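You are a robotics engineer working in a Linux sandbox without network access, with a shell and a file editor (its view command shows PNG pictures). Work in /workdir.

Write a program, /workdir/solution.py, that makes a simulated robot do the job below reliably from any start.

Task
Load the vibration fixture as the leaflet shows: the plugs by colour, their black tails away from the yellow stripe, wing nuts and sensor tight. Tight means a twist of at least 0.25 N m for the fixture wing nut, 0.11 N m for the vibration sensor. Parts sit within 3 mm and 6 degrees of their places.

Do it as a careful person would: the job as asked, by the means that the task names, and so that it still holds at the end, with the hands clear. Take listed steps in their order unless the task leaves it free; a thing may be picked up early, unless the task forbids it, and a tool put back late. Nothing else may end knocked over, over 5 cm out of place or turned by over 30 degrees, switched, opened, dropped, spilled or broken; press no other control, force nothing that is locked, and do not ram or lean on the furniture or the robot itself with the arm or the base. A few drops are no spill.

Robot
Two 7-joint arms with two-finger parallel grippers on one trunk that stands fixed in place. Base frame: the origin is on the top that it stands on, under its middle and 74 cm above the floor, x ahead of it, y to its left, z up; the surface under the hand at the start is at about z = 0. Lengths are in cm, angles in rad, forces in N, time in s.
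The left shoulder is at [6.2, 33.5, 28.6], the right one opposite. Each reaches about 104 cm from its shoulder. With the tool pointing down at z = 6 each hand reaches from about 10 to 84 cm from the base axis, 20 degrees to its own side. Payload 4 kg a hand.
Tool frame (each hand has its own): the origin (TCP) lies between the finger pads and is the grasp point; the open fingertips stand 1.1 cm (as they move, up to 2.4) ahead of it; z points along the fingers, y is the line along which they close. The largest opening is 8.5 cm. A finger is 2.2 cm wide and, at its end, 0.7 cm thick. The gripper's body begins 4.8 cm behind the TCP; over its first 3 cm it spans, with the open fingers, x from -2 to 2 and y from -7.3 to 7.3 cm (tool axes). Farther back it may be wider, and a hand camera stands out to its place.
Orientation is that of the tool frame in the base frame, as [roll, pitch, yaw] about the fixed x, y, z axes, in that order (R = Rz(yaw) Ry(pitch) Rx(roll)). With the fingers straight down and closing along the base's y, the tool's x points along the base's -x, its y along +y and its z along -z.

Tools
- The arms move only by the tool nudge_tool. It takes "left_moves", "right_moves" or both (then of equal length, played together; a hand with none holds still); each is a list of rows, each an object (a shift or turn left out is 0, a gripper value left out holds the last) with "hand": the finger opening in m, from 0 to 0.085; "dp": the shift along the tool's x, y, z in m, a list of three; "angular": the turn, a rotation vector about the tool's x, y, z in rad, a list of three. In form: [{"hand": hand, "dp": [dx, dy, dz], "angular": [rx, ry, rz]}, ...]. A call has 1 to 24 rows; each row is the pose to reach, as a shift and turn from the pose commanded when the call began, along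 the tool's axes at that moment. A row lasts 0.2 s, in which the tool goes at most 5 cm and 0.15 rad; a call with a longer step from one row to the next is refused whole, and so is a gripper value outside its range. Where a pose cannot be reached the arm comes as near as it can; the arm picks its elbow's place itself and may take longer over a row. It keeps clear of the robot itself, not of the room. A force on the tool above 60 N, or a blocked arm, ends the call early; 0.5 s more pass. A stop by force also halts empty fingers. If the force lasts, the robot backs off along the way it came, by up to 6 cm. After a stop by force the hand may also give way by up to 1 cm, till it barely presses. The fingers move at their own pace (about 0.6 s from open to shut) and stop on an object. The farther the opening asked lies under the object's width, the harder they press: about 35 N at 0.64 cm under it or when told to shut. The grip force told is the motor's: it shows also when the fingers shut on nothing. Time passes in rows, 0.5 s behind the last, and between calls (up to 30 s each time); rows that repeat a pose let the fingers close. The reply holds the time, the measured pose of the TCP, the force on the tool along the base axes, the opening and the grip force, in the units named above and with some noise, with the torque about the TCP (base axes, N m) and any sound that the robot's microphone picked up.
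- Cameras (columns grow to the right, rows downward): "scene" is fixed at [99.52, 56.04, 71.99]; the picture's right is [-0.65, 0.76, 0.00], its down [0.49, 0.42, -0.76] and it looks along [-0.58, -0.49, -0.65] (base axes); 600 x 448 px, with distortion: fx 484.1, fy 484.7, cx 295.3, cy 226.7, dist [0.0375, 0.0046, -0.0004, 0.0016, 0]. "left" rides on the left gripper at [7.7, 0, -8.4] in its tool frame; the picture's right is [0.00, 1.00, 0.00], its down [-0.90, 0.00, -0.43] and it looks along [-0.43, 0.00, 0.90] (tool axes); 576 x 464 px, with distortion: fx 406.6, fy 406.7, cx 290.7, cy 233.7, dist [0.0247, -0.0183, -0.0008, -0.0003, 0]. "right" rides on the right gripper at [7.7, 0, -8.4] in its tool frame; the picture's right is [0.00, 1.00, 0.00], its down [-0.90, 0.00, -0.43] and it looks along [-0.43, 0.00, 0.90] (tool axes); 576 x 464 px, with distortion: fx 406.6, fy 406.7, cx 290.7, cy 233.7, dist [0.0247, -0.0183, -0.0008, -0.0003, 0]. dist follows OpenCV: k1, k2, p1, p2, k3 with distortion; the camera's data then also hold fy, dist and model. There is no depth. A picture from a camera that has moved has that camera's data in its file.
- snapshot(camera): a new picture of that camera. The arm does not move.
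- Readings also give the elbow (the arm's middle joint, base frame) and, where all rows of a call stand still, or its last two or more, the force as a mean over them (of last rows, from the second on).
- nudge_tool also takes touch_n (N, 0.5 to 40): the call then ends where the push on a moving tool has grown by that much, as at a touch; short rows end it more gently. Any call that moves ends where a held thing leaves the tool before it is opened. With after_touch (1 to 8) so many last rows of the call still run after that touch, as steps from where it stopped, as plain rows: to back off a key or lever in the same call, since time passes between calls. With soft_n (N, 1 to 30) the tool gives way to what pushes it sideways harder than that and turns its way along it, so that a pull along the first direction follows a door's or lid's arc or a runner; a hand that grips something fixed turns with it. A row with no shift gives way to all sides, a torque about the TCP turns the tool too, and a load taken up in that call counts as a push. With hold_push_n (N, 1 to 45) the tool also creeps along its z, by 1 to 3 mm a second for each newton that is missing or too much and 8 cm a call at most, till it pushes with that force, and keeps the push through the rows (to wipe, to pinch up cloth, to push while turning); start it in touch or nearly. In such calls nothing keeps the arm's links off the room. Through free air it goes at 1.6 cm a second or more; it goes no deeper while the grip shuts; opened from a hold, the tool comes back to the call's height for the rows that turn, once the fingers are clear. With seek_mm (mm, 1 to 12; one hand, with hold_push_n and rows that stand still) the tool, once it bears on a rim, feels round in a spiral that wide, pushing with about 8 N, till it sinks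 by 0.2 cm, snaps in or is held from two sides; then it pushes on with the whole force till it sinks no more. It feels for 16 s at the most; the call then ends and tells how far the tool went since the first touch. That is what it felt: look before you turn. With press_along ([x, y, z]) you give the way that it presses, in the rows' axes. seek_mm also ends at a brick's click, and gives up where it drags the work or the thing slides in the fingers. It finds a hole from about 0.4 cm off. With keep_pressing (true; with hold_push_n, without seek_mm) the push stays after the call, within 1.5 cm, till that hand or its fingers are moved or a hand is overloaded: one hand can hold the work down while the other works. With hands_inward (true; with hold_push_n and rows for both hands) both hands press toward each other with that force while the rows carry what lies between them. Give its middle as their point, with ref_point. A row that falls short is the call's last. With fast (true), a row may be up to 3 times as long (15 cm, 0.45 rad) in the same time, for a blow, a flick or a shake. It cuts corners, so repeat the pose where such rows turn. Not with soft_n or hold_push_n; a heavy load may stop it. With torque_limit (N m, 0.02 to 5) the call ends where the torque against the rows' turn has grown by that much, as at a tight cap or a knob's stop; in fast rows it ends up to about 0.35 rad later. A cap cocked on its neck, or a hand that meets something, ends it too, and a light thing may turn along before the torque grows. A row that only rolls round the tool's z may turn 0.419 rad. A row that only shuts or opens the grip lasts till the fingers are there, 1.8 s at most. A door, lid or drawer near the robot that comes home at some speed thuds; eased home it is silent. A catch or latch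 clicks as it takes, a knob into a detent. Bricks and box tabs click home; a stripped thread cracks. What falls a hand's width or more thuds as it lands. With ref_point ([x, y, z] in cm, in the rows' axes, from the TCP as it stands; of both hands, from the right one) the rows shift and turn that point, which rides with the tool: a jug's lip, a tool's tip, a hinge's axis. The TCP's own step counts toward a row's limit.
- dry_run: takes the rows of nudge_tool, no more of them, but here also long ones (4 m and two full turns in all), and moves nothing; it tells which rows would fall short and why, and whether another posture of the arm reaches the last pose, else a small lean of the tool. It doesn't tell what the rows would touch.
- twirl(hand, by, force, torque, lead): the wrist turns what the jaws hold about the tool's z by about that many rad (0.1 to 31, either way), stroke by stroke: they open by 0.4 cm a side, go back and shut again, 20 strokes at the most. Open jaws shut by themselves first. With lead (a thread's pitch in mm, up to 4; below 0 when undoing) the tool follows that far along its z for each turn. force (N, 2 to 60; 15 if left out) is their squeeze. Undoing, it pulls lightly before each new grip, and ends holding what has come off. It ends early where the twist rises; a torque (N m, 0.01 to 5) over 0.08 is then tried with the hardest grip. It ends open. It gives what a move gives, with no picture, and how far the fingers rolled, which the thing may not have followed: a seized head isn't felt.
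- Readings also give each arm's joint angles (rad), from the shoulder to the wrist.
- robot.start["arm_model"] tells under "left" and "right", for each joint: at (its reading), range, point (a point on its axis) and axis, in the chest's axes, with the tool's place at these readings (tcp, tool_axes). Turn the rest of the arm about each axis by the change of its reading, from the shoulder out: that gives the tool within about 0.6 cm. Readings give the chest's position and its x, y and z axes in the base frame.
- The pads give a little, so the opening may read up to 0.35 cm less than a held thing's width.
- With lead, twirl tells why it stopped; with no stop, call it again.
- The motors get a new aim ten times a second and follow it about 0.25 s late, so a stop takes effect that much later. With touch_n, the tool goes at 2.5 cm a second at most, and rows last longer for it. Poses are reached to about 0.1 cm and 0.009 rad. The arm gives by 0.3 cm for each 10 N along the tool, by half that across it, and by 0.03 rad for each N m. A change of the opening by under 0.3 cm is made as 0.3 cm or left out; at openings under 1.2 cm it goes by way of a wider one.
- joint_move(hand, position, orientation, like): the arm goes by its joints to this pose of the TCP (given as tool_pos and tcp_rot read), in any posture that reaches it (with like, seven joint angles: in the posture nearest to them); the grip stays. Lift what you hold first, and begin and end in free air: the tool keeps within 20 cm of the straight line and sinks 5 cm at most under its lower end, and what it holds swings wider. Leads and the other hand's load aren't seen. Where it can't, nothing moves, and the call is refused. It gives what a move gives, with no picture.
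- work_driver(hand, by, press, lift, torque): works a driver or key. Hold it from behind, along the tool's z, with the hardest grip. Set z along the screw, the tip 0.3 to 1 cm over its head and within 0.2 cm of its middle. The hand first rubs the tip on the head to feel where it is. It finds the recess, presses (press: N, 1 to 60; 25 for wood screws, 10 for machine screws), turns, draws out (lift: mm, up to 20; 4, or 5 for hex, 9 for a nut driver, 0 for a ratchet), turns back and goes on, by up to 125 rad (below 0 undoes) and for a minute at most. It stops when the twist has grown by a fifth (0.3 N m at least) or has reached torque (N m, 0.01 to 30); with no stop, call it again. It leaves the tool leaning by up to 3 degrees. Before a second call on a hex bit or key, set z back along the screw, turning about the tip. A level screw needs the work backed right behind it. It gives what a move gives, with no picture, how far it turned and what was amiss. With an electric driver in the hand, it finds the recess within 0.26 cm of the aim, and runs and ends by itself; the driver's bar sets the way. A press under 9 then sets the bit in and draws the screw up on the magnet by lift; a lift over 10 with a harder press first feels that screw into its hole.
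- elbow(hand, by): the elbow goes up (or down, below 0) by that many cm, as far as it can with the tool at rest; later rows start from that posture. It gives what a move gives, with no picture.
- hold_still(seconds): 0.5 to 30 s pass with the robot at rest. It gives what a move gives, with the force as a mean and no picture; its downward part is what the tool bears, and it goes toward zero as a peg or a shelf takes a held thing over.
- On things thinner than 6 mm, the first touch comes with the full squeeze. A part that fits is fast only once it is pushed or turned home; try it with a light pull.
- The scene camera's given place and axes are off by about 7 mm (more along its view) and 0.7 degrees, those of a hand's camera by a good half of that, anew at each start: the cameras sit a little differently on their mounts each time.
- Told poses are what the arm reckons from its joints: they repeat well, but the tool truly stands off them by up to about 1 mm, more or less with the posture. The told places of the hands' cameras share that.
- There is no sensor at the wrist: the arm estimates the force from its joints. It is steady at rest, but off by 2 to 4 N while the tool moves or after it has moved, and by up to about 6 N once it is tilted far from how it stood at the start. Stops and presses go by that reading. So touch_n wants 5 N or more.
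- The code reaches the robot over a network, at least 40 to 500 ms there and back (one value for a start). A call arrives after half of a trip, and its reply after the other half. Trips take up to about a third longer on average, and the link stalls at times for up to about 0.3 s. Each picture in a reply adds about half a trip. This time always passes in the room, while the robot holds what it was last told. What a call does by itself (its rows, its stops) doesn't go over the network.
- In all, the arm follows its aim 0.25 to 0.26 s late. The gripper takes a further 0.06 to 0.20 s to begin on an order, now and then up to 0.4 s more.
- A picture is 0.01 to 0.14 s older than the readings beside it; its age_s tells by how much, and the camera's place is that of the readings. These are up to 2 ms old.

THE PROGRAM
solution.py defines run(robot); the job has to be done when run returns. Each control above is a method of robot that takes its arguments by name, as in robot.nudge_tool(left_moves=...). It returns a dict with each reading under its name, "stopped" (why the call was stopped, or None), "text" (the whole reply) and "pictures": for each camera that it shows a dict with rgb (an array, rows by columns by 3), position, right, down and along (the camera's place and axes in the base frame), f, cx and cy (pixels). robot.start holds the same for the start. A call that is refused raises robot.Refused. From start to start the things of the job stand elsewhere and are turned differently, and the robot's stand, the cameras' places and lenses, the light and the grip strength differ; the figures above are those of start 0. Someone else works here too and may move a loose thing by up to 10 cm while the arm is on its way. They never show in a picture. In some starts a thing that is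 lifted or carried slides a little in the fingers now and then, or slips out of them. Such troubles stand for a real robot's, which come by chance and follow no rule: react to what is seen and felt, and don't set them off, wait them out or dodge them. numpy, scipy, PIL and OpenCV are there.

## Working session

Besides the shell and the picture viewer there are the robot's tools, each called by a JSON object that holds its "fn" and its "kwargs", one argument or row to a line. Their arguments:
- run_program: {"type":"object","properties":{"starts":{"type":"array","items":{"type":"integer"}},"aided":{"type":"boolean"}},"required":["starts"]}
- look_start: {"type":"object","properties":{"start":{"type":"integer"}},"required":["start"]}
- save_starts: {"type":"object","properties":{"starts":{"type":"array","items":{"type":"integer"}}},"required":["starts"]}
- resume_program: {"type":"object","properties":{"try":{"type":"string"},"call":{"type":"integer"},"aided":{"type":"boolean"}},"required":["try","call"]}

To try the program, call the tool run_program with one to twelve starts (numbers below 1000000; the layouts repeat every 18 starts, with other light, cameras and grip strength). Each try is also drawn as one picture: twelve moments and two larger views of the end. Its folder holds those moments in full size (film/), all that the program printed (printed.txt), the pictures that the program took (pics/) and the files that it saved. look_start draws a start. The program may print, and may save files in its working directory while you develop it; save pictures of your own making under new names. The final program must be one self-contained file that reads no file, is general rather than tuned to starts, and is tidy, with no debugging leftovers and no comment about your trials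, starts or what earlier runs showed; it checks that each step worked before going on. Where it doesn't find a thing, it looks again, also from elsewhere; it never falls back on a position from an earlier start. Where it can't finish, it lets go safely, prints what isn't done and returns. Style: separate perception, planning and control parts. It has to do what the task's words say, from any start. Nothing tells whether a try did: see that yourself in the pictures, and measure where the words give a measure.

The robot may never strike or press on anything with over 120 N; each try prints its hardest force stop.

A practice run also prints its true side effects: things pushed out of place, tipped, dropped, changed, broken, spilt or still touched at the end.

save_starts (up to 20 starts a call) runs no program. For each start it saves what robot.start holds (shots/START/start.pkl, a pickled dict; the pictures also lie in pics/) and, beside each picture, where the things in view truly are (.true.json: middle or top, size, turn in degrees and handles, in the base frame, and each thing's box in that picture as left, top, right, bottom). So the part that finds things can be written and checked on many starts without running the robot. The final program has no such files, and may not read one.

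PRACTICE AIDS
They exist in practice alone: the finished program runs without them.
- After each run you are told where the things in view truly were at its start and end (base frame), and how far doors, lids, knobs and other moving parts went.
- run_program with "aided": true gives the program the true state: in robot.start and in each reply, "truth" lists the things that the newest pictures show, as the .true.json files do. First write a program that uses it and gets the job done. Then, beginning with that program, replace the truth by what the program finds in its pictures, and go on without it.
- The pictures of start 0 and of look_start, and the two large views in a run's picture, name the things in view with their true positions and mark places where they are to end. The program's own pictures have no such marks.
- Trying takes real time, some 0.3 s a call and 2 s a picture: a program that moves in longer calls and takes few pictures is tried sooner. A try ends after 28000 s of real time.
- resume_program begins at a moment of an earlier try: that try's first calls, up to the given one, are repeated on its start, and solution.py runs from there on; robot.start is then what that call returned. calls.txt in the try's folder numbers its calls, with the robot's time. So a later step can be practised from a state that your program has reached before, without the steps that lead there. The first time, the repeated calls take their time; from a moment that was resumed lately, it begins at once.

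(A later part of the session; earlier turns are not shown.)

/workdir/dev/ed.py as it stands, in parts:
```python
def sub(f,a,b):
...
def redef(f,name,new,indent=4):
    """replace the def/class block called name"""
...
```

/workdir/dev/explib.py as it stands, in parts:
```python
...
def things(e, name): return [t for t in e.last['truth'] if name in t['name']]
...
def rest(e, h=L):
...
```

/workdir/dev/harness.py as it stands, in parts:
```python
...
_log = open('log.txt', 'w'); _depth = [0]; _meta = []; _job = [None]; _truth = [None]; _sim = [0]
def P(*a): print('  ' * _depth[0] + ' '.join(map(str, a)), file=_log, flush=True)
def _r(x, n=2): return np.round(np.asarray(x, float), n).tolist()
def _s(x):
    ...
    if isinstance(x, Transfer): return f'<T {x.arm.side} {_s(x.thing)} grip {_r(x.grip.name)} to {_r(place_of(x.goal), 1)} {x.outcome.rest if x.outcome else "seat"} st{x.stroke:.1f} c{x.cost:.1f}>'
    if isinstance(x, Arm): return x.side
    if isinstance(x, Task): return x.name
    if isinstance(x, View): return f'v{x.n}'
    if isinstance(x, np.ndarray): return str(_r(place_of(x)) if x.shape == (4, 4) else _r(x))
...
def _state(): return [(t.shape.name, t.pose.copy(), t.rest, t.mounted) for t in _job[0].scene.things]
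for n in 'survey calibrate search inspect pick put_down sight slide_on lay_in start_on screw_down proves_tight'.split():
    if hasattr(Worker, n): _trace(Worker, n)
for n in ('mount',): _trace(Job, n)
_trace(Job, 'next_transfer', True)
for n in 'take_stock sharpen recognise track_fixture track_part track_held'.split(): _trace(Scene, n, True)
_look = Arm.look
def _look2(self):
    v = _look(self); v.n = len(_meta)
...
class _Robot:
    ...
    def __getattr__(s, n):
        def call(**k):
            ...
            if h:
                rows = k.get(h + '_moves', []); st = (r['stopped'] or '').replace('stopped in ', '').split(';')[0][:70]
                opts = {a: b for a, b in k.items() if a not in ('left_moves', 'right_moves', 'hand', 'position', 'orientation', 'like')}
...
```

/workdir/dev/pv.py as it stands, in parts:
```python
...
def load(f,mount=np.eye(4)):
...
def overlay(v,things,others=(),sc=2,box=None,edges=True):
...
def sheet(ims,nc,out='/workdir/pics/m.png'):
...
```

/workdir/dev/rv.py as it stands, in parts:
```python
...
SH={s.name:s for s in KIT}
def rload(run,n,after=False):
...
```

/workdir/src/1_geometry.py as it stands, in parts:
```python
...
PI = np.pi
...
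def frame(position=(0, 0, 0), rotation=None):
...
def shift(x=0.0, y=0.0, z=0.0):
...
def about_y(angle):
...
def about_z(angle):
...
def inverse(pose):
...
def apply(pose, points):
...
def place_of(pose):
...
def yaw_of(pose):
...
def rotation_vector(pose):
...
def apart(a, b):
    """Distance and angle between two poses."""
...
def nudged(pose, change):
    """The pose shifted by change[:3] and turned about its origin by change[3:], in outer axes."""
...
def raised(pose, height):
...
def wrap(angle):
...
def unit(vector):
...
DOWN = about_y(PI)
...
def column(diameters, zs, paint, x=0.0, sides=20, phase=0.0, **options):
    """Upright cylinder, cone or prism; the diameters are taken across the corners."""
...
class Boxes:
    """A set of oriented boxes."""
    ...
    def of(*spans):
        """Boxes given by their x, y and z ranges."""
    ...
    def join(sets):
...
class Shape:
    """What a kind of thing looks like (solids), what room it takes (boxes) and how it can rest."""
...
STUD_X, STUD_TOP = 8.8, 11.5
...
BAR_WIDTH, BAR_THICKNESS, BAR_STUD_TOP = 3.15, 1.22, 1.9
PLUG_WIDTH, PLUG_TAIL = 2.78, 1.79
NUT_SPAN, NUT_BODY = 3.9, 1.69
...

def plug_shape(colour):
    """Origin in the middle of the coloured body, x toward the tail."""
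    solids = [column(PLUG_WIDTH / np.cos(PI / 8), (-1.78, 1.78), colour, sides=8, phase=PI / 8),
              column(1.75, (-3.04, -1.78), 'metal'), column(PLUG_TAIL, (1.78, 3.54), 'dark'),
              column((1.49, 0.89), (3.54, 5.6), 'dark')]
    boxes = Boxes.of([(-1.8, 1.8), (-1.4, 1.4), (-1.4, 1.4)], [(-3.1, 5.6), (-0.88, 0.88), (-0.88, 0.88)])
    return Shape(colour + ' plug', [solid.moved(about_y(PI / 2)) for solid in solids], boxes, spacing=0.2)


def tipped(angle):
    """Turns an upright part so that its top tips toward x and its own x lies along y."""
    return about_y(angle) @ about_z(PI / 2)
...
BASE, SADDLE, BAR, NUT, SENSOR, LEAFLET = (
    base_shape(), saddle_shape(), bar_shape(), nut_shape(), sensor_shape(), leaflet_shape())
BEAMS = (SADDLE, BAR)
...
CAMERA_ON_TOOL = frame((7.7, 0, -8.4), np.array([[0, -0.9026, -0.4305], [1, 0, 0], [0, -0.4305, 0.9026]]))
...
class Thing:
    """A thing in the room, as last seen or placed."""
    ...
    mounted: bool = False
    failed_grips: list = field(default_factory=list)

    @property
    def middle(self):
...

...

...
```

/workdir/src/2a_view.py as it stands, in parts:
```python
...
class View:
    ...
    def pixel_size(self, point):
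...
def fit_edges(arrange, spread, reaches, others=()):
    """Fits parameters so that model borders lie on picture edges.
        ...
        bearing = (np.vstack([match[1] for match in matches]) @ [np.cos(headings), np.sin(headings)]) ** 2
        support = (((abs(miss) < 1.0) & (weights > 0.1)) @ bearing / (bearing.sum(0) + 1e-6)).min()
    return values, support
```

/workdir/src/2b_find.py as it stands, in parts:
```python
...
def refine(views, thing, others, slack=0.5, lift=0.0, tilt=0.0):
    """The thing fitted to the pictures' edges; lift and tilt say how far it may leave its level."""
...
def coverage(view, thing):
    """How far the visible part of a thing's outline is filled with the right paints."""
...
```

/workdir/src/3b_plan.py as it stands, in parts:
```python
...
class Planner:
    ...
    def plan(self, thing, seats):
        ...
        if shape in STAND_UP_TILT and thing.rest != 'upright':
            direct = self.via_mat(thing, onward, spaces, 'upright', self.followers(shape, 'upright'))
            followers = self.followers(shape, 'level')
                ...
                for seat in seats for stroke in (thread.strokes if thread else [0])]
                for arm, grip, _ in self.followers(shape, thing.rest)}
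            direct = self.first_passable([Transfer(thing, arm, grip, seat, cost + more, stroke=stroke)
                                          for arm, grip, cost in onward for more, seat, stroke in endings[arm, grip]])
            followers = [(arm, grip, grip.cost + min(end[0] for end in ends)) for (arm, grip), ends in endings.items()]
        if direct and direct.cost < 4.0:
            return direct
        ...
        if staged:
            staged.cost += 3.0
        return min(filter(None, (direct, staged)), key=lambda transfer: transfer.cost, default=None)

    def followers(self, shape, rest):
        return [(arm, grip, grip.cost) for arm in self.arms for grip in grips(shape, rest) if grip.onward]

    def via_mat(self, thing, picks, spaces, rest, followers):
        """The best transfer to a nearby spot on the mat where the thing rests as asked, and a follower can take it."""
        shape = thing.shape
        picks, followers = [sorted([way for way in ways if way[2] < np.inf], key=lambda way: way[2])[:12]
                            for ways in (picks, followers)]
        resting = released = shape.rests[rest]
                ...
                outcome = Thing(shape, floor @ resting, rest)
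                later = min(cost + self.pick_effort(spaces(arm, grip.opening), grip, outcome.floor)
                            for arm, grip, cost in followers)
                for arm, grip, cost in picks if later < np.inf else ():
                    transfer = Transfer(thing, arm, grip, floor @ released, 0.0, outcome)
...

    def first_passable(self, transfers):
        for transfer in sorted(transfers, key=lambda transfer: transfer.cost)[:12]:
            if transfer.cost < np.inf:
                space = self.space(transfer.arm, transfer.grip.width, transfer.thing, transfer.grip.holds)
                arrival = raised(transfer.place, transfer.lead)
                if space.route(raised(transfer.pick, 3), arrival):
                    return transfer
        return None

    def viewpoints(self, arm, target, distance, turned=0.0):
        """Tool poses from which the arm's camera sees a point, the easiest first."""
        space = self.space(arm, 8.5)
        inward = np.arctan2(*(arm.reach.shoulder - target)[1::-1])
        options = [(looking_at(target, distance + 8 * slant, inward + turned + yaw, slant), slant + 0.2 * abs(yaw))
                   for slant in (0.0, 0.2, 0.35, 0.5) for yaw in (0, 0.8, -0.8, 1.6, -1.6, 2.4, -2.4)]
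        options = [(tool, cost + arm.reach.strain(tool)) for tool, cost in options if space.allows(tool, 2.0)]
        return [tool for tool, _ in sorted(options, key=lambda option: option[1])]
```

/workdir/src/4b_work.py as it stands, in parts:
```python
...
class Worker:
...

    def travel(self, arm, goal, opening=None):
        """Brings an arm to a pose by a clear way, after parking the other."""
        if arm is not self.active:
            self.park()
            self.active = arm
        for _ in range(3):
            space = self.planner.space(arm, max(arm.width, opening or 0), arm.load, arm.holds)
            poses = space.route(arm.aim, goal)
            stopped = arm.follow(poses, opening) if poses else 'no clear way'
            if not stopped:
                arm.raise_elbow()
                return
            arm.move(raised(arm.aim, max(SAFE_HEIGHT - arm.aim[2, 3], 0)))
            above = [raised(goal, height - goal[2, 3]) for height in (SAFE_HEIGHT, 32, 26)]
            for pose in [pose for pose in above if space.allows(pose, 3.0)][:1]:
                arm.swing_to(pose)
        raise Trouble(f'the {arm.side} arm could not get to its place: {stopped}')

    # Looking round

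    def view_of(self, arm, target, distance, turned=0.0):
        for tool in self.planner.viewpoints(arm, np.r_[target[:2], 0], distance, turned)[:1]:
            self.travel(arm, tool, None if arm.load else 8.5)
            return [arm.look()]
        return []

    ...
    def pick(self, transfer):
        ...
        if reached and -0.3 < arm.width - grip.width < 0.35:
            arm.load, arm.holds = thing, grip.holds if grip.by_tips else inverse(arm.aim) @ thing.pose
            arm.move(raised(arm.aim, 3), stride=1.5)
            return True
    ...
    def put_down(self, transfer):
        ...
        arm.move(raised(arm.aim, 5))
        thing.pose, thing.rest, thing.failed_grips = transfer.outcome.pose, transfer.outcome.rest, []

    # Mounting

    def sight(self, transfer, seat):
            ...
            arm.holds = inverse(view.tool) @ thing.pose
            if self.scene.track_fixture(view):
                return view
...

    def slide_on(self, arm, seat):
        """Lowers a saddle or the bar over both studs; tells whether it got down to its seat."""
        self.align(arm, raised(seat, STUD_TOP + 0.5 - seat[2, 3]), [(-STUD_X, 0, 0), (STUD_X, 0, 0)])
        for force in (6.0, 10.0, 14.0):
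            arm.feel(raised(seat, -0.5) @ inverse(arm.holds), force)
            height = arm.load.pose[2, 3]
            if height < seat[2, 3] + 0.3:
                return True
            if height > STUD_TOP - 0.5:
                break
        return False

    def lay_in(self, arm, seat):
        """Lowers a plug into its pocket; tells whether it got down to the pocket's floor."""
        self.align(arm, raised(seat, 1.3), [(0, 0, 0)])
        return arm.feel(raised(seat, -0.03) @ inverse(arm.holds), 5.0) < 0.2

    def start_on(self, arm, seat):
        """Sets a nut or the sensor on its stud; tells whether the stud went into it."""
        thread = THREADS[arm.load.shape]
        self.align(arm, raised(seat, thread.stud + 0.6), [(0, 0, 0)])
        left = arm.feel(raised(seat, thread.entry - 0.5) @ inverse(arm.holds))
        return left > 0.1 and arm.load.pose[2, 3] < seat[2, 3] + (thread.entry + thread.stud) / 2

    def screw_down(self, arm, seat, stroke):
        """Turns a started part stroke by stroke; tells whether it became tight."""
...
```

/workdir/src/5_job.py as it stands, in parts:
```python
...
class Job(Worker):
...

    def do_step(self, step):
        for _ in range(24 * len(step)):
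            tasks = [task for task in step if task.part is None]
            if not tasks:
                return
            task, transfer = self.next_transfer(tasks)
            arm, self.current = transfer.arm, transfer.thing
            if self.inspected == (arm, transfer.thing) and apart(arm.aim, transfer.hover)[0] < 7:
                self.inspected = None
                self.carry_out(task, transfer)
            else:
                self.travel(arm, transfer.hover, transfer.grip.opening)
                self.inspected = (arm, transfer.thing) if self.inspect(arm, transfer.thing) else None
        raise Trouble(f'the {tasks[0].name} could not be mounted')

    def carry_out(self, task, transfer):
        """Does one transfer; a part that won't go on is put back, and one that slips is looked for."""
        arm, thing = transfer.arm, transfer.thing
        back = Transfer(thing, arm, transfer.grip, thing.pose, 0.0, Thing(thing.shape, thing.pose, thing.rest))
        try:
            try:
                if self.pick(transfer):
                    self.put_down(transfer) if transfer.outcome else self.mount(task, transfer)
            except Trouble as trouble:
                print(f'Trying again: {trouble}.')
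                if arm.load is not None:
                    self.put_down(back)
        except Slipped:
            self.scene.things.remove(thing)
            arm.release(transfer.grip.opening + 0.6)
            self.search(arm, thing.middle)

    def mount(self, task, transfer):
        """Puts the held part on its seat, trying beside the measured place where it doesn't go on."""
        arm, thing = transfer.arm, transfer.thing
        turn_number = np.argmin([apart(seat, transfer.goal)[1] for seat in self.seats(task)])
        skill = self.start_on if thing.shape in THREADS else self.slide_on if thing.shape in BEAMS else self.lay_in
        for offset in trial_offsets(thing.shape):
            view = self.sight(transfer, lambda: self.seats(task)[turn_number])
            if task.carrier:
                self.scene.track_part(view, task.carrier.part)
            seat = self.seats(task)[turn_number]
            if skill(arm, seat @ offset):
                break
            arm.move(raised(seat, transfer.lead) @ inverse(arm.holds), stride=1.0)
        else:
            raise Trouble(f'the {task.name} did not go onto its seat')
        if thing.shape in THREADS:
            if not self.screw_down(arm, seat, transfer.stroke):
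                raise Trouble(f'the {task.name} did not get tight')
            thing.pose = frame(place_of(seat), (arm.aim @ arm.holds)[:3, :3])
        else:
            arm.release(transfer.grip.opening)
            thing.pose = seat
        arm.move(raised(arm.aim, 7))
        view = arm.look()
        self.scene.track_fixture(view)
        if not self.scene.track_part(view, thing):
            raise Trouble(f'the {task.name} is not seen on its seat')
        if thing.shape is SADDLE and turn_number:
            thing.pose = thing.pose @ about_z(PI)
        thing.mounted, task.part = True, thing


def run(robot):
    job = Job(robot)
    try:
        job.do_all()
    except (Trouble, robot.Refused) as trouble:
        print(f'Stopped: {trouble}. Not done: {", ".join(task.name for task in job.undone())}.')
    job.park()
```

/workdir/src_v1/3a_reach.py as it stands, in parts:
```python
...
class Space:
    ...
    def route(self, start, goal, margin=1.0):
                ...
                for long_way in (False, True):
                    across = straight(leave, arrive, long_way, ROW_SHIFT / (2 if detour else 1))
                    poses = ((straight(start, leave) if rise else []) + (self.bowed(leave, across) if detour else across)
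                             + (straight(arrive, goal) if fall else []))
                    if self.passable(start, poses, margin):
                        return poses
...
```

```bash
cd /workdir; python - <<'E'
exec(open('/workdir/dev/ed.py').read())
redef('1_geometry.py','plug_shape','''
def plug_shape(colour):
    """Origin in the middle of the coloured body, x toward the tail."""
    full = PLUG_WIDTH / np.cos(PI / 8)
    body = [((full - 0.26, full), (-1.79, -1.66)), (full, (-1.66, 1.66)), ((full, full - 0.26), (1.66, 1.79))]
    solids = [column(diameters, ends, colour, sides=8, phase=PI / 8) for diameters, ends in body]
    solids += [column(1.79, (-3.0, -1.79), 'metal'), column(PLUG_TAIL, (1.79, 3.6), 'dark'),
               column((1.46, 0.875), (3.6, 5.59), 'dark')]
    boxes = Boxes.of([(-1.8, 1.8), (-1.4, 1.4), (-1.4, 1.4)], [(-3.1, 5.6), (-0.88, 0.88), (-0.88, 0.88)])
    return Shape(colour + ' plug', [solid.moved(about_y(PI / 2)) for solid in solids], boxes, spacing=0.2)
''',0)
sub('1_geometry.py',"PLUG_WIDTH, PLUG_TAIL = 2.78, 1.79","PLUG_WIDTH, PLUG_TAIL = 2.79, 1.79")
sub('2a_view.py',"""        support = (((abs(miss) < 1.0) & (weights > 0.1)) @ bearing""","""        allowed = np.concatenate([np.maximum(0.045 / view.pixel_size(apply(thing.pose, match[0])), 1.0)
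                                  for (view, thing), match in zip(arrange(values), matches)])
        support = (((abs(miss) < allowed) & (weights > 0.1)) @ bearing""")
E
cat > dev/held.py <<'E'
exec(open('/workdir/dev/rv.py').read().split("if __name__")[0])
import re
def held_views(run):
    for l in open(f'/workdir/runs/{run}/log.txt'):
        m=re.match(r' *track_held v(\d+) <([a-z ]+?) (level|upright)',l)
        if m:
            v,sc=rload(run,int(m[1])); t=min(sc.all(SH[m[2]]),key=lambda t:np.linalg.norm(t.middle-place_of(v.tool))); t.pose=v.tool@v.meta['holds']
            T=[u for u in v.truth or [] if m[2].split()[-1] in u['name'] and m[2].split()[0] in u['name']]
            yield v,sc,t,(min(T,key=lambda u:np.linalg.norm(np.array(u['centre'])-t.middle)) if T else None)
def err(t,u):
    if u is None: return ''
    d=t.pose[:3,:3].T@(t.middle-u['centre']); tilt=np.degrees(np.arccos(min(1,t.pose[2,2])))
    return '%5.2f %5.2f %5.2f t%3.1f/%d'%(*d,tilt,u['tilt'])
if __name__=='__main__' and sys.argv[0].endswith('held.py'):
  for run in sys.argv[1:]:
    for v,sc,t,u in held_views(run):
        e0=err(t,u); ok=sc.track_held(v,t); print(run[-2:],v.n,t.shape.name[:6].ljust(6),'F' if (t.middle-place_of(v.tool))@v.tool[:3,0]>0 else 'B','|',e0,'|',err(t,u),'%.2f'%t.support,'' if ok else 'REJ')
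E
python - <<'E'
exec(open('/workdir/dev/ed.py').read())
redef('2c_scene.py','track_held','''
    def track_held(self, view, thing):
        """Corrects the pose of a thing in the fingers, where it may have slid; tells whether it was seen there."""
        pads, others = view.tool @ shift(z=1.5), self.besides(thing)
        spin = 0.1 if thing.shape is NUT else 0.02

        def fit(start, spread, reaches):
            def moved(change):
                return Thing(thing.shape, pads @ nudged(start, change) @ inverse(pads) @ thing.pose)

            change, support = fit_edges(lambda change: [(view, moved(change))], spread, reaches, others)
            return support * coverage(view, moved(change)), moved(change).pose

        merit, pose = fit(np.eye(4), (0.15, 0.06, 0.1, 0.01, 0.03, spin), (8, 5, 3, 2, 2))
        starts = [shift(x) for x in (0, -0.5, 0.5, -1, 1)] + [shift(z=0.5), about_y(0.15), about_y(-0.15)]
        slid = max((fit(start, (0.6, 0.06, 0.4, 0.01, 0.15, spin), (14, 8, 4, 2, 2)) for start in starts),
                   key=lambda result: result[0])
        if slid[0] > merit + 0.15:
            merit, pose = slid
        thing.pose, thing.support = pose, merit
        return merit > 0.8 * least_support(thing.shape)
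''')
E
(python dev/held.py 025_start0 > /tmp/o1 &  python dev/held.py 025_start8 025_start3 > /tmp/o2; wait); cat /tmp/o1 /tmp/o2
```

```text
t0 22 saddle B | -0.02 -0.01 -0.05 t0.1/0 | -0.04 -0.08 -0.01 t0.1/0 0.95 
t0 25 blue p F |  0.00 -0.01  0.13 t0.2/2 |  0.14  0.04  0.10 t0.3/2 0.83 
t0 27 blue p F |  0.01 -0.02  0.06 t0.2/6 |  0.17  0.07  0.07 t2.3/6 0.77 
t0 29 blue p F |  0.11  0.00  0.05 t0.1/1 |  0.19  0.04  0.09 t0.2/1 0.82 
t0 31 blue p F |  0.03 -0.02  0.10 t0.1/5 |  0.14  0.03  0.11 t0.2/5 0.72 
t0 32 blue p F |  0.16  0.04  0.08 t0.2/5 |  0.22  0.08  0.08 t0.2/5 0.72 
t0 35 orange F | -0.08  0.00 -0.08 t0.1/3 |  0.18  0.09  0.06 t0.2/3 0.79 
t0 36 orange F |  0.26 -0.03 -0.17 t0.3/4 |  0.13 -0.01  0.11 t1.6/4 0.76 
t0 37 orange F |  0.24  0.07 -0.22 t0.2/4 |  0.14  0.09  0.04 t1.6/4 0.79 
t0 39 orange F |  0.32  0.02 -0.20 t0.2/4 |  0.22  0.05 -0.07 t0.8/4 0.67 
t0 42 grey p B | -0.09 -0.05 -0.34 t0.3/1 | -0.16 -0.08 -0.30 t0.2/1 0.53 
t0 44 grey p B | -0.03 -0.04  0.06 t0.2/2 | -0.01 -0.07  0.67 t10.1/2 0.74 
t0 47 saddle B | -0.04  0.03  0.18 t0.4/0 |  0.00 -0.00  0.03 t0.5/0 0.97 
t0 56 grey p B |  0.13  0.02  0.06 t0.4/0 |  0.07 -0.03  0.06 t0.5/0 0.68 
t0 60 blue p F |  0.26  0.04  0.04 t0.3/1 |  0.14  0.05 -0.11 t0.5/1 0.84 
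t0 62 blue p F |  0.15  0.04  0.07 t0.1/1 |  0.05  0.06 -0.06 t0.2/1 0.72 
t0 64 blue p F |  0.18 -0.04  0.04 t0.2/5 |  0.02  0.05 -0.12 t3.0/5 0.78 
t0 66 blue p F |  0.23  0.07  0.09 t0.4/0 |  0.13  0.11 -0.03 t0.7/0 0.70 
t0 69 orange B | -0.11  0.03  0.04 t0.4/3 |  0.01  0.01 -0.10 t2.2/3 0.82 
t0 72 clamp  B | -0.03 -0.05  0.10 t0.2/0 |  0.12  0.09  0.09 t0.6/0 0.86 
t0 78 wing n F | -0.20 -0.06 -0.13 t0.6/1 | -0.12 -0.06 -0.08 t8.2/1 0.63 
t0 86 wing n F | -0.15  0.03  0.00 t0.2/0 | -0.04 -0.03 -0.03 t0.4/0 0.61 
t8 22 saddle B | -0.09  0.11  0.28 t0.2/4 | -0.10  0.07  0.16 t3.4/4 0.83 
t8 25 blue p B |  0.07  0.13  0.01 t0.1/0 |  0.07  0.11  0.00 t0.1/0 0.92 
t8 28 orange B |  0.10  0.08 -0.02 t0.1/1 |  0.11  0.11 -0.02 t0.2/1 0.92 
t8 31 grey p F | -0.16  0.09  0.09 t0.0/0 |  0.03  0.19  0.06 t0.1/0 0.87 
t8 32 grey p F |  0.06  0.15  0.17 t0.1/2 |  0.03  0.20  0.05 t2.1/2 0.85 
t8 33 grey p F |  0.04  0.16  0.17 t0.1/2 |  0.00  0.20  0.07 t2.0/2 0.88 
t8 36 saddle B | -0.24  0.09  0.43 t0.1/3 | -0.10  0.05  0.32 t1.3/3 0.67 
t8 37 saddle B | -0.04  0.06  0.06 t0.1/0 | -0.06  0.05  0.09 t0.1/0 0.84 
t8 38 saddle B | -0.07 -0.02  0.09 t0.2/0 | -0.07  0.00  0.10 t0.1/0 0.83 
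t8 43 grey p B |  0.27  0.05 -0.12 t0.3/1 |  0.01  0.12 -0.03 t0.4/1 0.52 
t8 45 grey p B |  0.24  0.02  0.05 t0.2/1 |  0.10  0.09  0.06 t0.2/1 0.89 
t8 47 grey p B |  0.24  0.05  0.14 t0.3/2 |  0.12  0.09  0.11 t0.8/2 0.84 
t8 50 blue p F | -0.13  0.07  0.09 t0.2/6 |  0.05  0.16  0.08 t1.4/6 0.79 
t8 53 orange F | -0.16  0.13  0.11 t0.3/1 |  0.03  0.17  0.06 t0.5/1 0.79 
t8 55 orange F | -0.06  0.06  0.06 t0.3/3 |  0.09  0.11  0.01 t0.6/3 0.52 
t8 58 orange F | -0.02  0.08  0.01 t0.1/45 |  0.01  0.21  0.02 t0.2/45 0.78 
t8 61 clamp  B |  0.08  0.01  0.08 t0.1/0 |  0.12  0.05  0.10 t0.7/0 0.88 
t8 67 wing n B |  0.21 -0.01 -0.12 t0.4/1 |  0.02  0.03 -0.00 t7.9/1 0.74 
t3 24 saddle B |  0.08  0.07 -0.00 t0.2/0 |  0.10  0.00  0.04 t0.8/0 0.79 
t3 27 blue p F | -0.11  0.02  0.11 t0.3/3 | -0.02  0.07  0.04 t1.3/3 0.82 
t3 28 blue p F |  0.02  0.00  0.15 t0.3/7 |  0.02 -0.01  0.08 t1.4/7 0.76 
t3 29 blue p F |  0.07  0.01 -0.11 t0.3/7 |  0.06  0.02 -0.03 t0.1/7 0.74 
t3 30 blue p F |  0.04 -0.01 -0.13 t0.2/7 | -0.02 -0.03 -0.04 t0.0/7 0.75 
t3 32 blue p F | -0.10 -0.01  0.01 t0.2/0 |  0.03  0.04  0.06 t0.3/0 0.80 
t3 34 blue p F | -0.12  0.01  0.02 t0.0/0 | -0.01  0.11  0.06 t0.5/0 0.85 
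t3 35 blue p F | -0.04  0.06  0.01 t0.0/0 | -0.01  0.05  0.04 t0.5/0 0.78 
t3 38 orange F |  0.11 -0.08  0.12 t0.1/1 |  0.03 -0.09  0.13 t0.2/1 0.74 
t3 40 orange F |  0.21 -0.04 -0.01 t0.2/2 |  0.09 -0.05  0.03 t0.4/2 0.64 
t3 42 orange F |  0.22 -0.02  0.07 t0.1/2 |  0.13 -0.01  0.08 t0.1/2 0.68 
t3 44 orange F |  0.21 -0.01  0.03 t0.1/1 |  0.06 -0.01  0.08 t0.6/1 0.72 
t3 46 orange F |  0.21 -0.05  0.08 t0.1/4 |  0.13 -0.12  0.14 t1.9/4 0.83 
t3 47 orange F |  0.21 -0.06  0.05 t0.1/4 |  0.09 -0.10  0.04 t1.1/4 0.75 
t3 50 grey p F |  0.22  0.06 -0.16 t0.2/2 |  0.03  0.04  0.05 t0.9/2 0.78 
t3 54 grey p F |  0.15  0.02  0.06 t0.2/1 |  0.03  0.01  0.08 t0.3/1 0.81 
t3 58 grey p F |  0.22  0.08  0.05 t0.4/1 |  0.03  0.07  0.06 t0.6/1 0.79 
t3 76 grey p F |  0.22  0.02  0.13 t0.5/0 |  0.06  0.03  0.09 t0.7/0 0.78 
t3 77 grey p F |  0.12 -0.04  0.03 t0.4/1 |  0.02  0.02  0.05 t0.8/1 0.87 
```

```bash
cd /workdir; python - <<'E'
exec(open('/workdir/dev/ed.py').read())
sub('2c_scene.py',"""        starts = [shift(x) for x in (0, -0.5, 0.5, -1, 1)] + [shift(z=0.5), about_y(0.15), about_y(-0.15)]
        slid = max((fit(start, (0.6, 0.06, 0.4, 0.01, 0.15, spin), (14, 8, 4, 2, 2)) for start in starts),
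                   key=lambda result: result[0])
        if slid[0] > merit + 0.15:
""","""        swing = 0.01 if thing.shape in THREADS else 0.12
        starts = [shift(x) for x in (0, -0.5, 0.5, -1, 1)] + [shift(z=0.4) @ about_y(k * swing / 2) for k in range(-2, 3)]
        slid = max((fit(start, (0.6, 0.06, 0.4, 0.01, swing, spin), (14, 8, 4, 2, 2)) for start in starts),
                   key=lambda result: result[0])
        if slid[0] > merit + (0.03 if thing.shape in BEAMS else 0.25):
""")
E
cat > /tmp/a.py <<'E'
exec(open('/workdir/dev/held.py').read().split("if __name__=='__main__' and sys.argv[0].endswith('held")[0])
ims=[]
for run in ('025_start0','025_start8'):
    for v,sc,t,u in held_views(run):
        if t.shape is NUT or v.n in (36,44):
            sc.track_held(v,t); print(v.n,t.shape.name,err(t,u),t.support,np.degrees(yaw_of(t.pose)),u['yaw'])
            if t.shape is NUT:
                s=5; im=overlay(v,[t],sc.things,sc=s); ims.append(im[220*s:410*s,240*s:345*s])
sheet(ims,3)
E
python /tmp/a.py;  awk '/track_held v55/,/track_held v58/' runs/025_start8/log.txt | sed -E 's/ q \[[^]]*\]//; s/: the force on the tool.*/ TOUCH/; s/ cpu.*//' | cut -c1-220 | head -24
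```

```text
36 orange plug  0.17 -0.01  0.00 t0.7/4 0.5375454800754178 91.99442670224812 2.0
44 grey plug  0.06 -0.06  0.05 t0.1/2 0.5543106620756795 92.07248724955717 1.0
78 wing nut -0.11 -0.06 -0.16 t0.7/1 0.436574308008949 35.16406923860749 33.0
86 wing nut -0.04 -0.03 -0.03 t0.4/0 0.6053783466938077 32.21463488615986 -148.0
36 saddle -0.08  0.04  0.07 t3.0/3 0.8052870337142929 -100.93492054404983 -101.0
67 wing nut  0.08  0.03 -0.01 t0.4/1 0.6960782228237804 45.48196176738349 44.0
    track_held v55 <orange plug level [48.62, 11.75, 10.27] yaw -10.7 s0.77/0.30> -> False  d[0.28, 0.02, -0.42] r[-0.0, 3.0, -0.0] sup0.30 TRUE [48.4, 11.7, 10.7] yaw -99.0 tilt 3 z [9.2, 12.1]
    !! Trouble the orange plug is not seen in the fingers
  !! Trouble the orange plug is not seen in the fingers
put_down <T right <orange plug level [48.62, 11.75, 10.27] yaw -10.7 s0.77/0.30> grip [2.27, 3.14, -0.0, 0.0, 1.79] to [26.8, 10.2, 1.4] level st0.0 c0.0>
  . 490.1 nudge r 9  [31.01, 10.18, 10.86] w 0.0 F [-1.0, 0.7, -1.0] Mz 0.01 row 7 (right hand): the held thing left the tool
  !! Slipped the orange plug slipped out of the fingers
. 491.5 nudge r 2 h3.6  [31.05, 10.19, 10.86] w 3.6 F [-0.8, 0.8, -0.7] Mz -0.02 
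search right [28.75, 10.32, 9.23]
  . 494.5 nudge r 12 h8.5  [29.87, 7.15, 21.18] w 8.52 F [-1.6, 1.8, -2.8] Mz -0.2 
  . 495.3 nudge r 1  [29.88, 7.14, 21.14] w 8.52 F [-1.8, 2.0, -2.8] Mz -0.19 
  take_stock [v56] -> None 
next_transfer [upper orange plug] -> [upper orange plug,<T right <orange plug level [28.85, 15.57, 1.39] yaw 179.9 s0.79/0.72> grip [2.27, 3.14, -0.0, 0.0, 1.79] to [47.3, 11.9, 7.2] seat st0.0 c1.7>] 
. 500.6 nudge r 17 h3.0  [26.59, 15.57, 11.03] w 2.96 F [-1.4, 0.1, 0.9] Mz 0.03 
inspect right <orange plug level [28.85, 15.57, 1.39] yaw 179.9 s0.79/0.72>
  . 501.4 nudge r 1  [26.59, 15.55, 10.99] w 2.96 F [-1.6, 0.0, 0.1] Mz 0.03 
  recognise [v57] <orange plug level [28.82, 15.54, 1.39] yaw 179.6 s0.79/0.68> 3.00 -> True  d[0.03, 0.03, -0.0] r[0.0, -0.0, -0.3] sup0.68 TRUE [28.9, 15.4, 1.4] yaw 90.0 tilt 45 z [-0.6, 3.4]
=> inspect True
next_transfer [upper orange plug] -> [upper orange plug,<T right <orange plug level [28.82, 15.54, 1.39] yaw 179.6 s0.79/0.68> grip [2.27, 3.14, -0.0, 0.0, 1.79] to [47.3, 11.9, 7.2] seat st0.0 c0.7>] 
pick <T right <orange plug level [28.82, 15.54, 1.39] yaw 179.6 s0.79/0.68> grip [2.27, 3.14, -0.0, 0.0, 1.79] to [47.3, 11.9, 7.2] seat st0.0 c0.7>
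  . 502.9 nudge r 2 h3.0  [26.54, 15.56, 6.23] w 2.96 F [-0.6, 0.0, 0.3] Mz 0.04 
  . 504.9 nudge r 7 {'touch_n': 6.0} [26.6, 15.52, 2.97] w 2.96 F [-1.2, 1.2, 0.8] Mz 0.12 
  . 506.3 nudge r 2 h0.0  [26.59, 15.53, 2.98] w 1.79 F [-1.3, 1.3, 1.2] Mz 0.12 
  . 507.4 nudge r 2  [26.57, 15.56, 6.08] w 1.79 F [0.7, -0.8, -0.5] Mz -0.07 
=> pick True
```

View /workdir/pics/m.png

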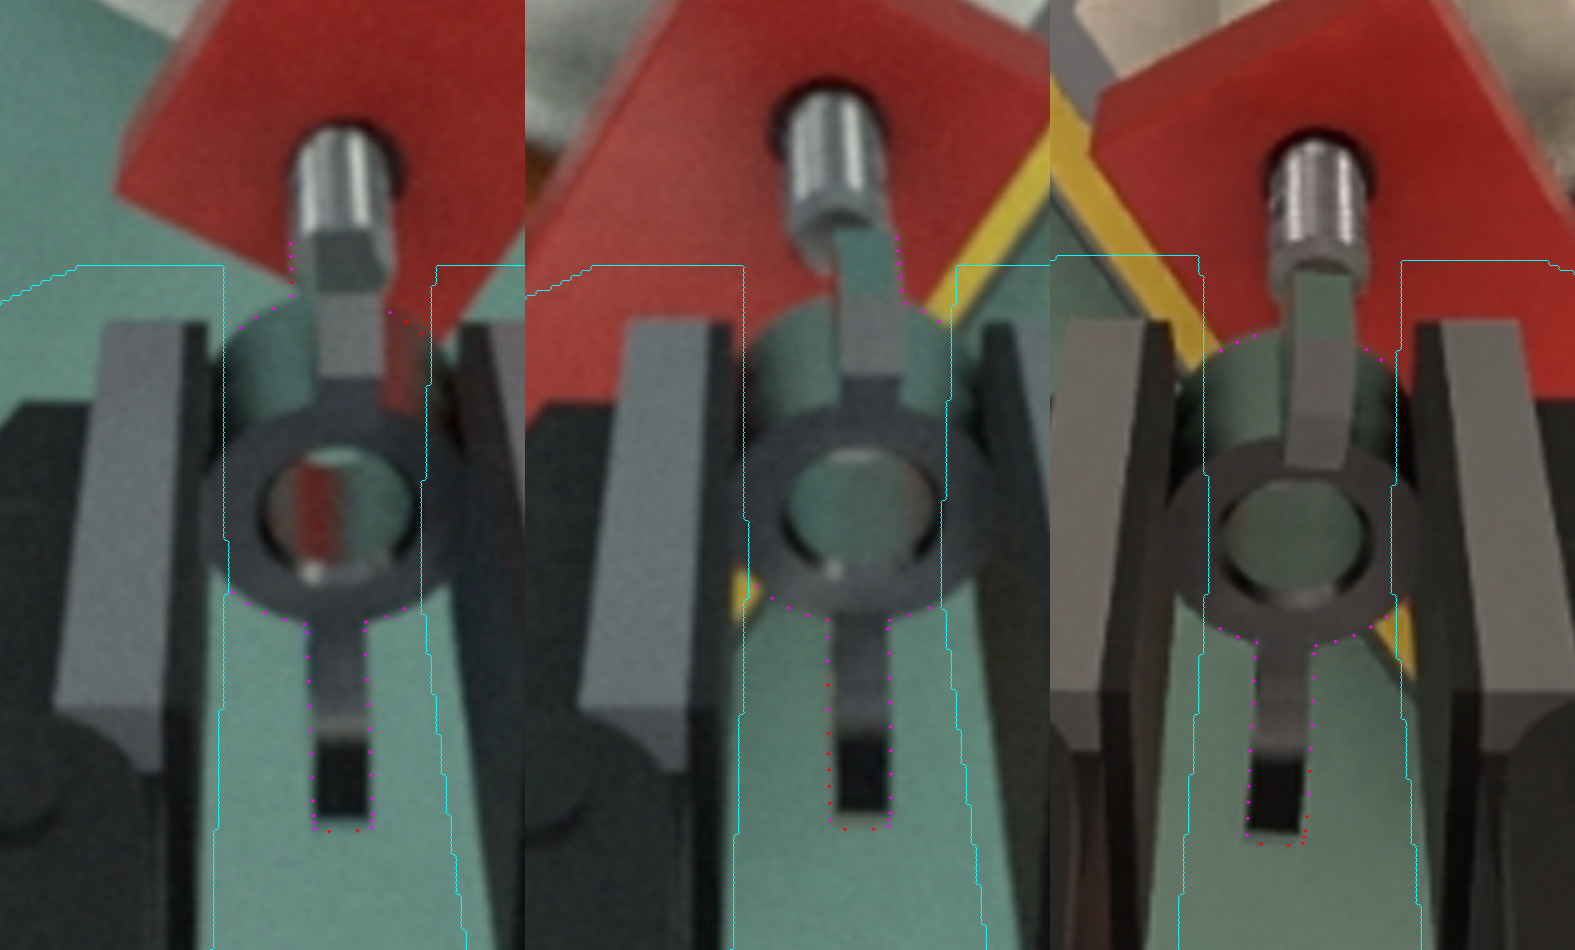

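```bash
cd /workdir; python - <<'E'
exec(open('/workdir/dev/ed.py').read())
# routes
sub('3a_reach.py',"""                    across = straight(leave, arrive, long_way, ROW_SHIFT / (2 if detour else 1))
                    poses = ((straight(start, leave) if rise else []) + (self.bowed(leave, across) if detour else across)
                             + (straight(arrive, goal) if fall else []))
""","""                    across = self.swept(leave, arrive, long_way) if detour else straight(leave, arrive, long_way)
                    poses = (straight(start, leave) if rise else []) + across + (straight(arrive, goal) if fall else [])
""")
redef('3a_reach.py','bowed','''
    def swept(self, start, goal, long_way):
        """Like a straight way, but on an arc about the shoulder that leans toward the arm's easy working radius."""
        ends = np.array([complex(*(place_of(pose) - self.reach.shoulder)[:2]) for pose in (start, goal)])
        poses = straight(start, goal, long_way, ROW_SHIFT / 2)
        swept = []
        for k, pose in zip(np.arange(1, len(poses) + 1) / len(poses), poses):
            radius, azimuth = abs(ends) @ (1 - k, k), np.angle(ends) @ (1 - k, k)
            leeway = 0.2 * abs(ends[1] - ends[0])
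            radius += np.clip(45 - radius, -leeway, leeway) * np.sin(PI * k)
            x, y = self.reach.shoulder[:2] + radius * np.array([np.cos(azimuth), np.sin(azimuth)])
            swept.append(frame((x, y, pose[2, 3]), pose[:3, :3]))
        return swept
''')
open('/workdir/src/3a_reach.py','a').write('''

def shows_whole(tool, thing):
    """Whether the hand's camera has all of a thing in its picture, and looks down on it steeply enough."""
    camera = tool @ CAMERA_ON_TOOL
    corners = apply(inverse(camera) @ thing.pose, thing.shape.corners)
    return bool((abs(corners[:, :2]) < (0.62, 0.5) * corners[:, 2:]).all()
                and unit(place_of(camera) - thing.middle)[2] > 0.75)
''')
sub('1_geometry.py',"    failed_grips: list = field(default_factory=list)\n","    failed_grips: list = field(default_factory=list)\n    stopovers: list = field(default_factory=list)\n")
# planner
sub('3b_plan.py',"""            followers = [(arm, grip, grip.cost + min(end[0] for end in ends)) for (arm, grip), ends in endings.items()]
""","""            followers = [(arm, [grip], grip.cost + min(end[0] for end in ends))
                         for (arm, grip), ends in endings.items()]
""")
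sub('3b_plan.py',"for arm, grip, _ in self.followers(shape, thing.rest)}","for arm, grip in itertools.product(self.arms, grips(shape, thing.rest)) if grip.onward}")
sub('3b_plan.py',"staged.cost += 3.0\n","staged.cost += 3.0 + len(thing.stopovers)\n")
redef('3b_plan.py','followers','''
    def followers(self, shape, rest):
        """Who may take a part on from the mat: an arm, the grips that it may need, and the cost."""
        onward = [grip for grip in grips(shape, rest) if grip.onward]
        if shape is NUT and rest != 'upright':
            return [(arm, onward, 0.0) for arm in self.arms]
        return [(arm, [grip], grip.cost) for arm in self.arms for grip in onward]
''')
sub('3b_plan.py',"""                later = min(cost + self.pick_effort(spaces(arm, grip.opening), grip, outcome.floor)
                            for arm, grip, cost in followers)
""","""                later = min(cost + max(self.pick_effort(spaces(arm, grip.opening), grip, floor) for grip in needed)
                            for arm, needed, cost in followers)
                later += sum(np.linalg.norm(place_of(floor) - used) < 3 for used in thing.stopovers)
""".replace("grip, floor) for grip","grip, outcome.floor) for grip"))
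redef('3b_plan.py','first_passable','''
    def first_passable(self, transfers):
        """The cheapest transfer whose arm finds a way to the thing and on to the goal."""
        @lru_cache(maxsize=None)
        def gets_there(arm, grip, thing):
            return bool(self.space(arm, grip.opening).route(arm.aim, thing.floor @ grip.tool @ shift(z=-HOVER)))

        tries = 0
        for transfer in sorted(transfers, key=lambda transfer: transfer.cost):
            if transfer.cost < np.inf and tries < 12 and gets_there(transfer.arm, transfer.grip, transfer.thing):
                space = self.space(transfer.arm, transfer.grip.width, transfer.thing, transfer.grip.holds)
                if space.route(raised(transfer.pick, 3), raised(transfer.place, transfer.lead)):
                    return transfer
                tries += 1
        return None

    def outlook(self, transfer):
        """Where the arm looks at a thing before gripping it: best on the grip's line of approach."""
        arm, thing, pick = transfer.arm, transfer.thing, transfer.pick
        space = self.space(arm, transfer.grip.opening)
        upright = frame(place_of(pick)) @ about_z(np.arctan2(-pick[0, 1], pick[1, 1])) @ DOWN
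        options = [tool @ shift(z=-back) for back in (HOVER, 11, 14, 18) for tool in (pick, upright)]
        options = [tool for tool in options if shows_whole(tool, thing) and space.allows(tool, 0.2)]
        options += self.viewpoints(arm, thing.middle, 20 + thing.shape.radius)[:4]
        return next((tool for tool in options if space.route(tool, transfer.hover)), transfer.hover)
''')
# travel
redef('4b_work.py','travel','''
    def travel(self, arm, goal, opening=None):
        """Brings an arm to a pose by a clear way, after parking the other."""
        if arm is not self.active:
            self.park()
            self.active = arm
        for attempt in range(4):
            space = self.planner.space(arm, max(arm.width, opening or 0), arm.load, arm.holds)
            poses = space.route(arm.aim, goal)
            stopped = arm.follow(poses, opening) if poses else 'no clear way'
            if not stopped:
                arm.raise_elbow()
                return
            if attempt or stopped != 'fell short':
                self.withdraw(arm)
        raise Trouble(f'the {arm.side} arm could not get to its place ({stopped})')

    def withdraw(self, arm):
        """Lifts the hand clear, toward the shoulder where it must, and swings the arm to its rest."""
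        inward = unit((arm.reach.shoulder - place_of(arm.aim)) * (1, 1, 0))
        for height in (min(arm.aim[2, 3] + 10, SAFE_HEIGHT), SAFE_HEIGHT):
            lifted = [frame(inward * way) @ raised(arm.aim, max(height - arm.aim[2, 3], 0)) for way in range(0, 25, 3)]
            arm.move(next((pose for pose in lifted if arm.reach.posture(pose)), lifted[0]))
        arm.swing_to(self.rest_pose(arm))
''')
sub('4b_work.py',"inverse(arm.aim) @ thing.pose\n","inverse(arm.pose) @ thing.pose\n")
sub('4b_work.py',"transfer.outcome.rest, []\n","transfer.outcome.rest, []\n        thing.stopovers.append(place_of(thing.floor))\n")
redef('4b_work.py','align','''
    def align(self, arm, pose):
        """Brings the held part down to a pose; returns the pose to aim for so that the arm's readings put it there."""
        aim, arm_length = pose, STUD_X if arm.load.shape in BEAMS else 0.0
        for attempt in range(4):
            if attempt:
                arm.move(raised(aim, 0.6) @ inverse(arm.holds))
            tool = aim @ inverse(arm.holds)
            arm.follow(straight(arm.aim, tool, stride=0.5) + [tool])
            reached = arm.pose @ arm.holds
            miss, twist = (place_of(pose) - place_of(reached)) * (1, 1, 0), wrap(yaw_of(pose) - yaw_of(reached))
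            if np.linalg.norm(miss) + abs(twist) * arm_length < 0.045 + 0.003 * arm_length + 0.01 * attempt:
                break
            aim = nudged(aim, 0.7 * np.r_[miss, 0, 0, twist])
        return aim
''')
redef('4b_work.py','slide_on','''
    def slide_on(self, arm, seat):
        """Lowers a saddle or the bar over both studs; tells whether it got down to its seat."""
        over = STUD_TOP + 0.5 - seat[2, 3]
        goal = raised(self.align(arm, raised(seat, over)), -over - 0.5) @ inverse(arm.holds)
        for force in (6.0, 10.0, 14.0):
            arm.feel(goal, force)
            height = arm.load.pose[2, 3]
            if height < seat[2, 3] + 0.3:
                return True
            if height > STUD_TOP - 0.5:
                break
        return False
''')
redef('4b_work.py','lay_in','''
    def lay_in(self, arm, seat):
        """Lowers a plug into its pocket; tells whether it got down between the ribs."""
        goal = raised(self.align(arm, raised(seat, 1.4)), -1.45) @ inverse(arm.holds)
        return arm.feel(goal, 5.0) < 0.65
''')
redef('4b_work.py','start_on','''
    def start_on(self, arm, seat):
        """Sets a nut or the sensor on its stud; tells whether the stud went into it."""
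        thread = THREADS[arm.load.shape]
        over = thread.stud + 0.6
        goal = raised(self.align(arm, raised(seat, over)), thread.entry - 0.5 - over) @ inverse(arm.holds)
        return arm.feel(goal) > 0.1 and arm.load.pose[2, 3] < seat[2, 3] + (thread.entry + thread.stud) / 2
''')
redef('5_job.py','do_step','''
    def do_step(self, step):
        for _ in range(24 * len(step)):
            tasks = [task for task in step if task.part is None]
            if not tasks:
                return
            task, transfer = self.next_transfer(tasks)
            arm, self.current = transfer.arm, transfer.thing
            try:
                if self.inspected == (arm, transfer.thing):
                    self.inspected = None
                    self.carry_out(task, transfer)
                else:
                    self.travel(arm, self.planner.outlook(transfer), transfer.grip.opening)
                    self.inspected = (arm, transfer.thing) if self.inspect(arm, transfer.thing) else None
            except Trouble as trouble:
                print(f'Trying again: {trouble}.')
                transfer.thing.failed_grips.append(transfer.grip.name)
        raise Trouble(f'the {tasks[0].name} could not be mounted')
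''')
redef('5_job.py','carry_out','''
    def carry_out(self, task, transfer):
        """Does one transfer; a part that won't go on is put back, and one that slips is looked for."""
        arm, thing = transfer.arm, transfer.thing
        back = Transfer(thing, arm, transfer.grip, thing.pose, 0.0, Thing(thing.shape, thing.pose, thing.rest))
        try:
            try:
                if self.pick(transfer):
                    self.put_down(transfer) if transfer.outcome else self.mount(task, transfer)
            except Trouble:
                if arm.load is not None:
                    self.put_down(back)
                raise
        except Slipped:
            self.scene.things.remove(thing)
            arm.release(transfer.grip.opening + 0.6)
            self.search(arm, thing.middle)
''')
redef('5_job.py','mount','''
    def mount(self, task, transfer):
        """Puts the held part on its seat, trying beside the measured place where it doesn't go on."""
        arm, thing = transfer.arm, transfer.thing
        turn_number = np.argmin([apart(seat, transfer.goal)[1] for seat in self.seats(task)])
        skill = self.start_on if thing.shape in THREADS else self.slide_on if thing.shape in BEAMS else self.lay_in
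        for offset in trial_offsets(thing.shape):
            view = self.sight(transfer, lambda: self.seats(task)[turn_number])
            if task.carrier:
                self.scene.track_part(view, task.carrier.part)
            seat = self.seats(task)[turn_number]
            if skill(arm, seat @ offset):
                break
            arm.move(raised(seat, transfer.lead) @ inverse(arm.holds), stride=1.0)
        else:
            raise Trouble(f'the {task.name} did not go onto its seat')
        tight = thing.shape not in THREADS or self.screw_down(arm, seat, transfer.stroke)
        if thing.shape not in THREADS:
            arm.release(transfer.grip.opening)
        thing.pose = seat
        arm.move(raised(arm.aim, 7))
        if not tight:
            raise Trouble(f'the {task.name} did not get tight')
        self.check_seat(task, arm, thing, turn_number)

    def check_seat(self, task, arm, thing, turn_number):
        """Counts a part as mounted if a picture shows it on its seat; else it stays a loose thing."""
        view = arm.look()
        self.scene.track_fixture(view, thing)
        if task.carrier:
            self.scene.track_part(view, task.carrier.part)
        seat = thing.pose = self.seats(task)[turn_number]
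        if thing.shape in THREADS:
            self.scene.track_turn(view, thing)
        elif not self.scene.track_part(view, thing):
            raise Trouble(f'the {task.name} is not seen on its seat')
        elif apart(seat, thing.pose)[0] > 0.22 or apart(seat, thing.pose)[1] > 0.07:
            self.inspected = (arm, thing)
            raise Trouble(f'the {task.name} lies askew')
        if thing.shape is SADDLE and turn_number:
            thing.pose = thing.pose @ about_z(PI)
        thing.mounted, task.part = True, thing
''')
sub('5_job.py',"self.scene.track_fixture(view, thing)","self.scene.track_fixture(view)")
sub('2c_scene.py',"""    def track_held(""",'''    def track_turn(self, view, part):
        """Finds how a screwed-on part is turned on its stud."""
        guesses = [Thing(part.shape, part.pose @ about_z(angle), part.rest) for angle in np.arange(12) * PI / 12]
        best = max((refine([view], guess, self.besides(part), 0.1) for guess in guesses), key=lambda fit: fit.support)
        part.pose, part.support = frame(place_of(part.pose), best.pose[:3, :3]), best.support

    def track_held(''')
h='/workdir/dev/harness.py'
sub(h,"track_part track_held'","track_part track_held track_turn'")
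sub(h,"for n in ('mount',)","for n in ('mount', 'check_seat')")
sub(h,"put_down sight","put_down withdraw sight")
sub(h,"_look = Arm.look\n","""_accept = Arm.accept
def _accept2(self, reply, goal):
    self.reply = reply; p = self.pose
    print(' e', _r(place_of(p) - place_of(goal)), _r(rotation_vector(p @ inverse(goal)) * 1000, 0), file=_log, flush=True); _open[0] = False
    return _accept(self, reply, goal)
Arm.accept = _accept2
_look = Arm.look
""")
sub(h,"def P(*a): print('  ' * _depth[0] + ' '.join(map(str, a)), file=_log, flush=True)","_open = [False]\ndef P(*a):\n    print('\\n' * _open[0] + '  ' * _depth[0] + ' '.join(map(str, a)), file=_log, flush=True, end='' if a[0] == '.' else '\\n'); _open[0] = a[0] == '.'")
sub(h,".split(';')[0][:70]",".split(';')[0].replace('the force on the tool changed by as much as was asked', 'TOUCH')[:60]")
sub(h,"    if isinstance(x, Arm): return x.side\n","    if isinstance(x, Arm): return x.side\n    if isinstance(x, Thread): return ''\n")
E
./build.sh dev; cat dev/plan2.py | head -40
```

```text
1965 lines
__name__='x'
exec(open('/workdir/dev/plan1.py').read())
for k in map(int,sys.argv[1:]):
    r=fake(k); j=Job(r); T=true_things(truth_of(k)); sc=j.scene; sc.things=T; t0=time.time()
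    rng=np.random.default_rng(k)
    P=sc.ground.points; lf=sc.all(LEAFLET)[0]
    m=(P[...,0]>3)&(P[...,0]<88)&(P[...,1]<40)&(P[...,1]>(-58 if abs(lf.middle[0])>55 and k in(11,14,15) else -38)); loc=apply(inverse(lf.pose),P)
    sc.ground.mat[:]=m&~((abs(loc[...,0])<24)&(loc[...,1]>0))
    for a in j.arms: a.aim=j.rest_pose(a)
    line=f'{k}:'
    for step in j.steps:
        j.current=None
        for n in range(12):
            tasks=[t for t in step if t.part is None]
            if not tasks: break
            try: task,tr=j.next_transfer(tasks)
            except Trouble as e: line+=f' FAIL({tasks[0].name})'; t=[t for t in sc.all(tasks[0].shape) if not t.mounted][0]; t.pose=j.seats(tasks[0])[0]; t.mounted=True; tasks[0].part=t; continue
            j.current=th=tr.thing
            for a in j.arms: a.aim=j.rest_pose(a)
            tr.arm.aim=raised(tr.place,8)
            line+=f" {task.name.split()[-1][:3]}{tr.arm.side[0].upper()}{'' if not tr.outcome else '>'+tr.outcome.rest[:2]}{'q'*(0<tr.stroke<3)}:{tr.cost:.0f}"
            if tr.outcome: th.pose,th.rest=tr.outcome.pose,tr.outcome.rest
            else: th.pose=j.seats(task)[0] if th.shape is SADDLE else tr.goal; th.mounted=True; task.part=th
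    print(line,f'{time.time()-t0:.0f}s',flush=True)
```

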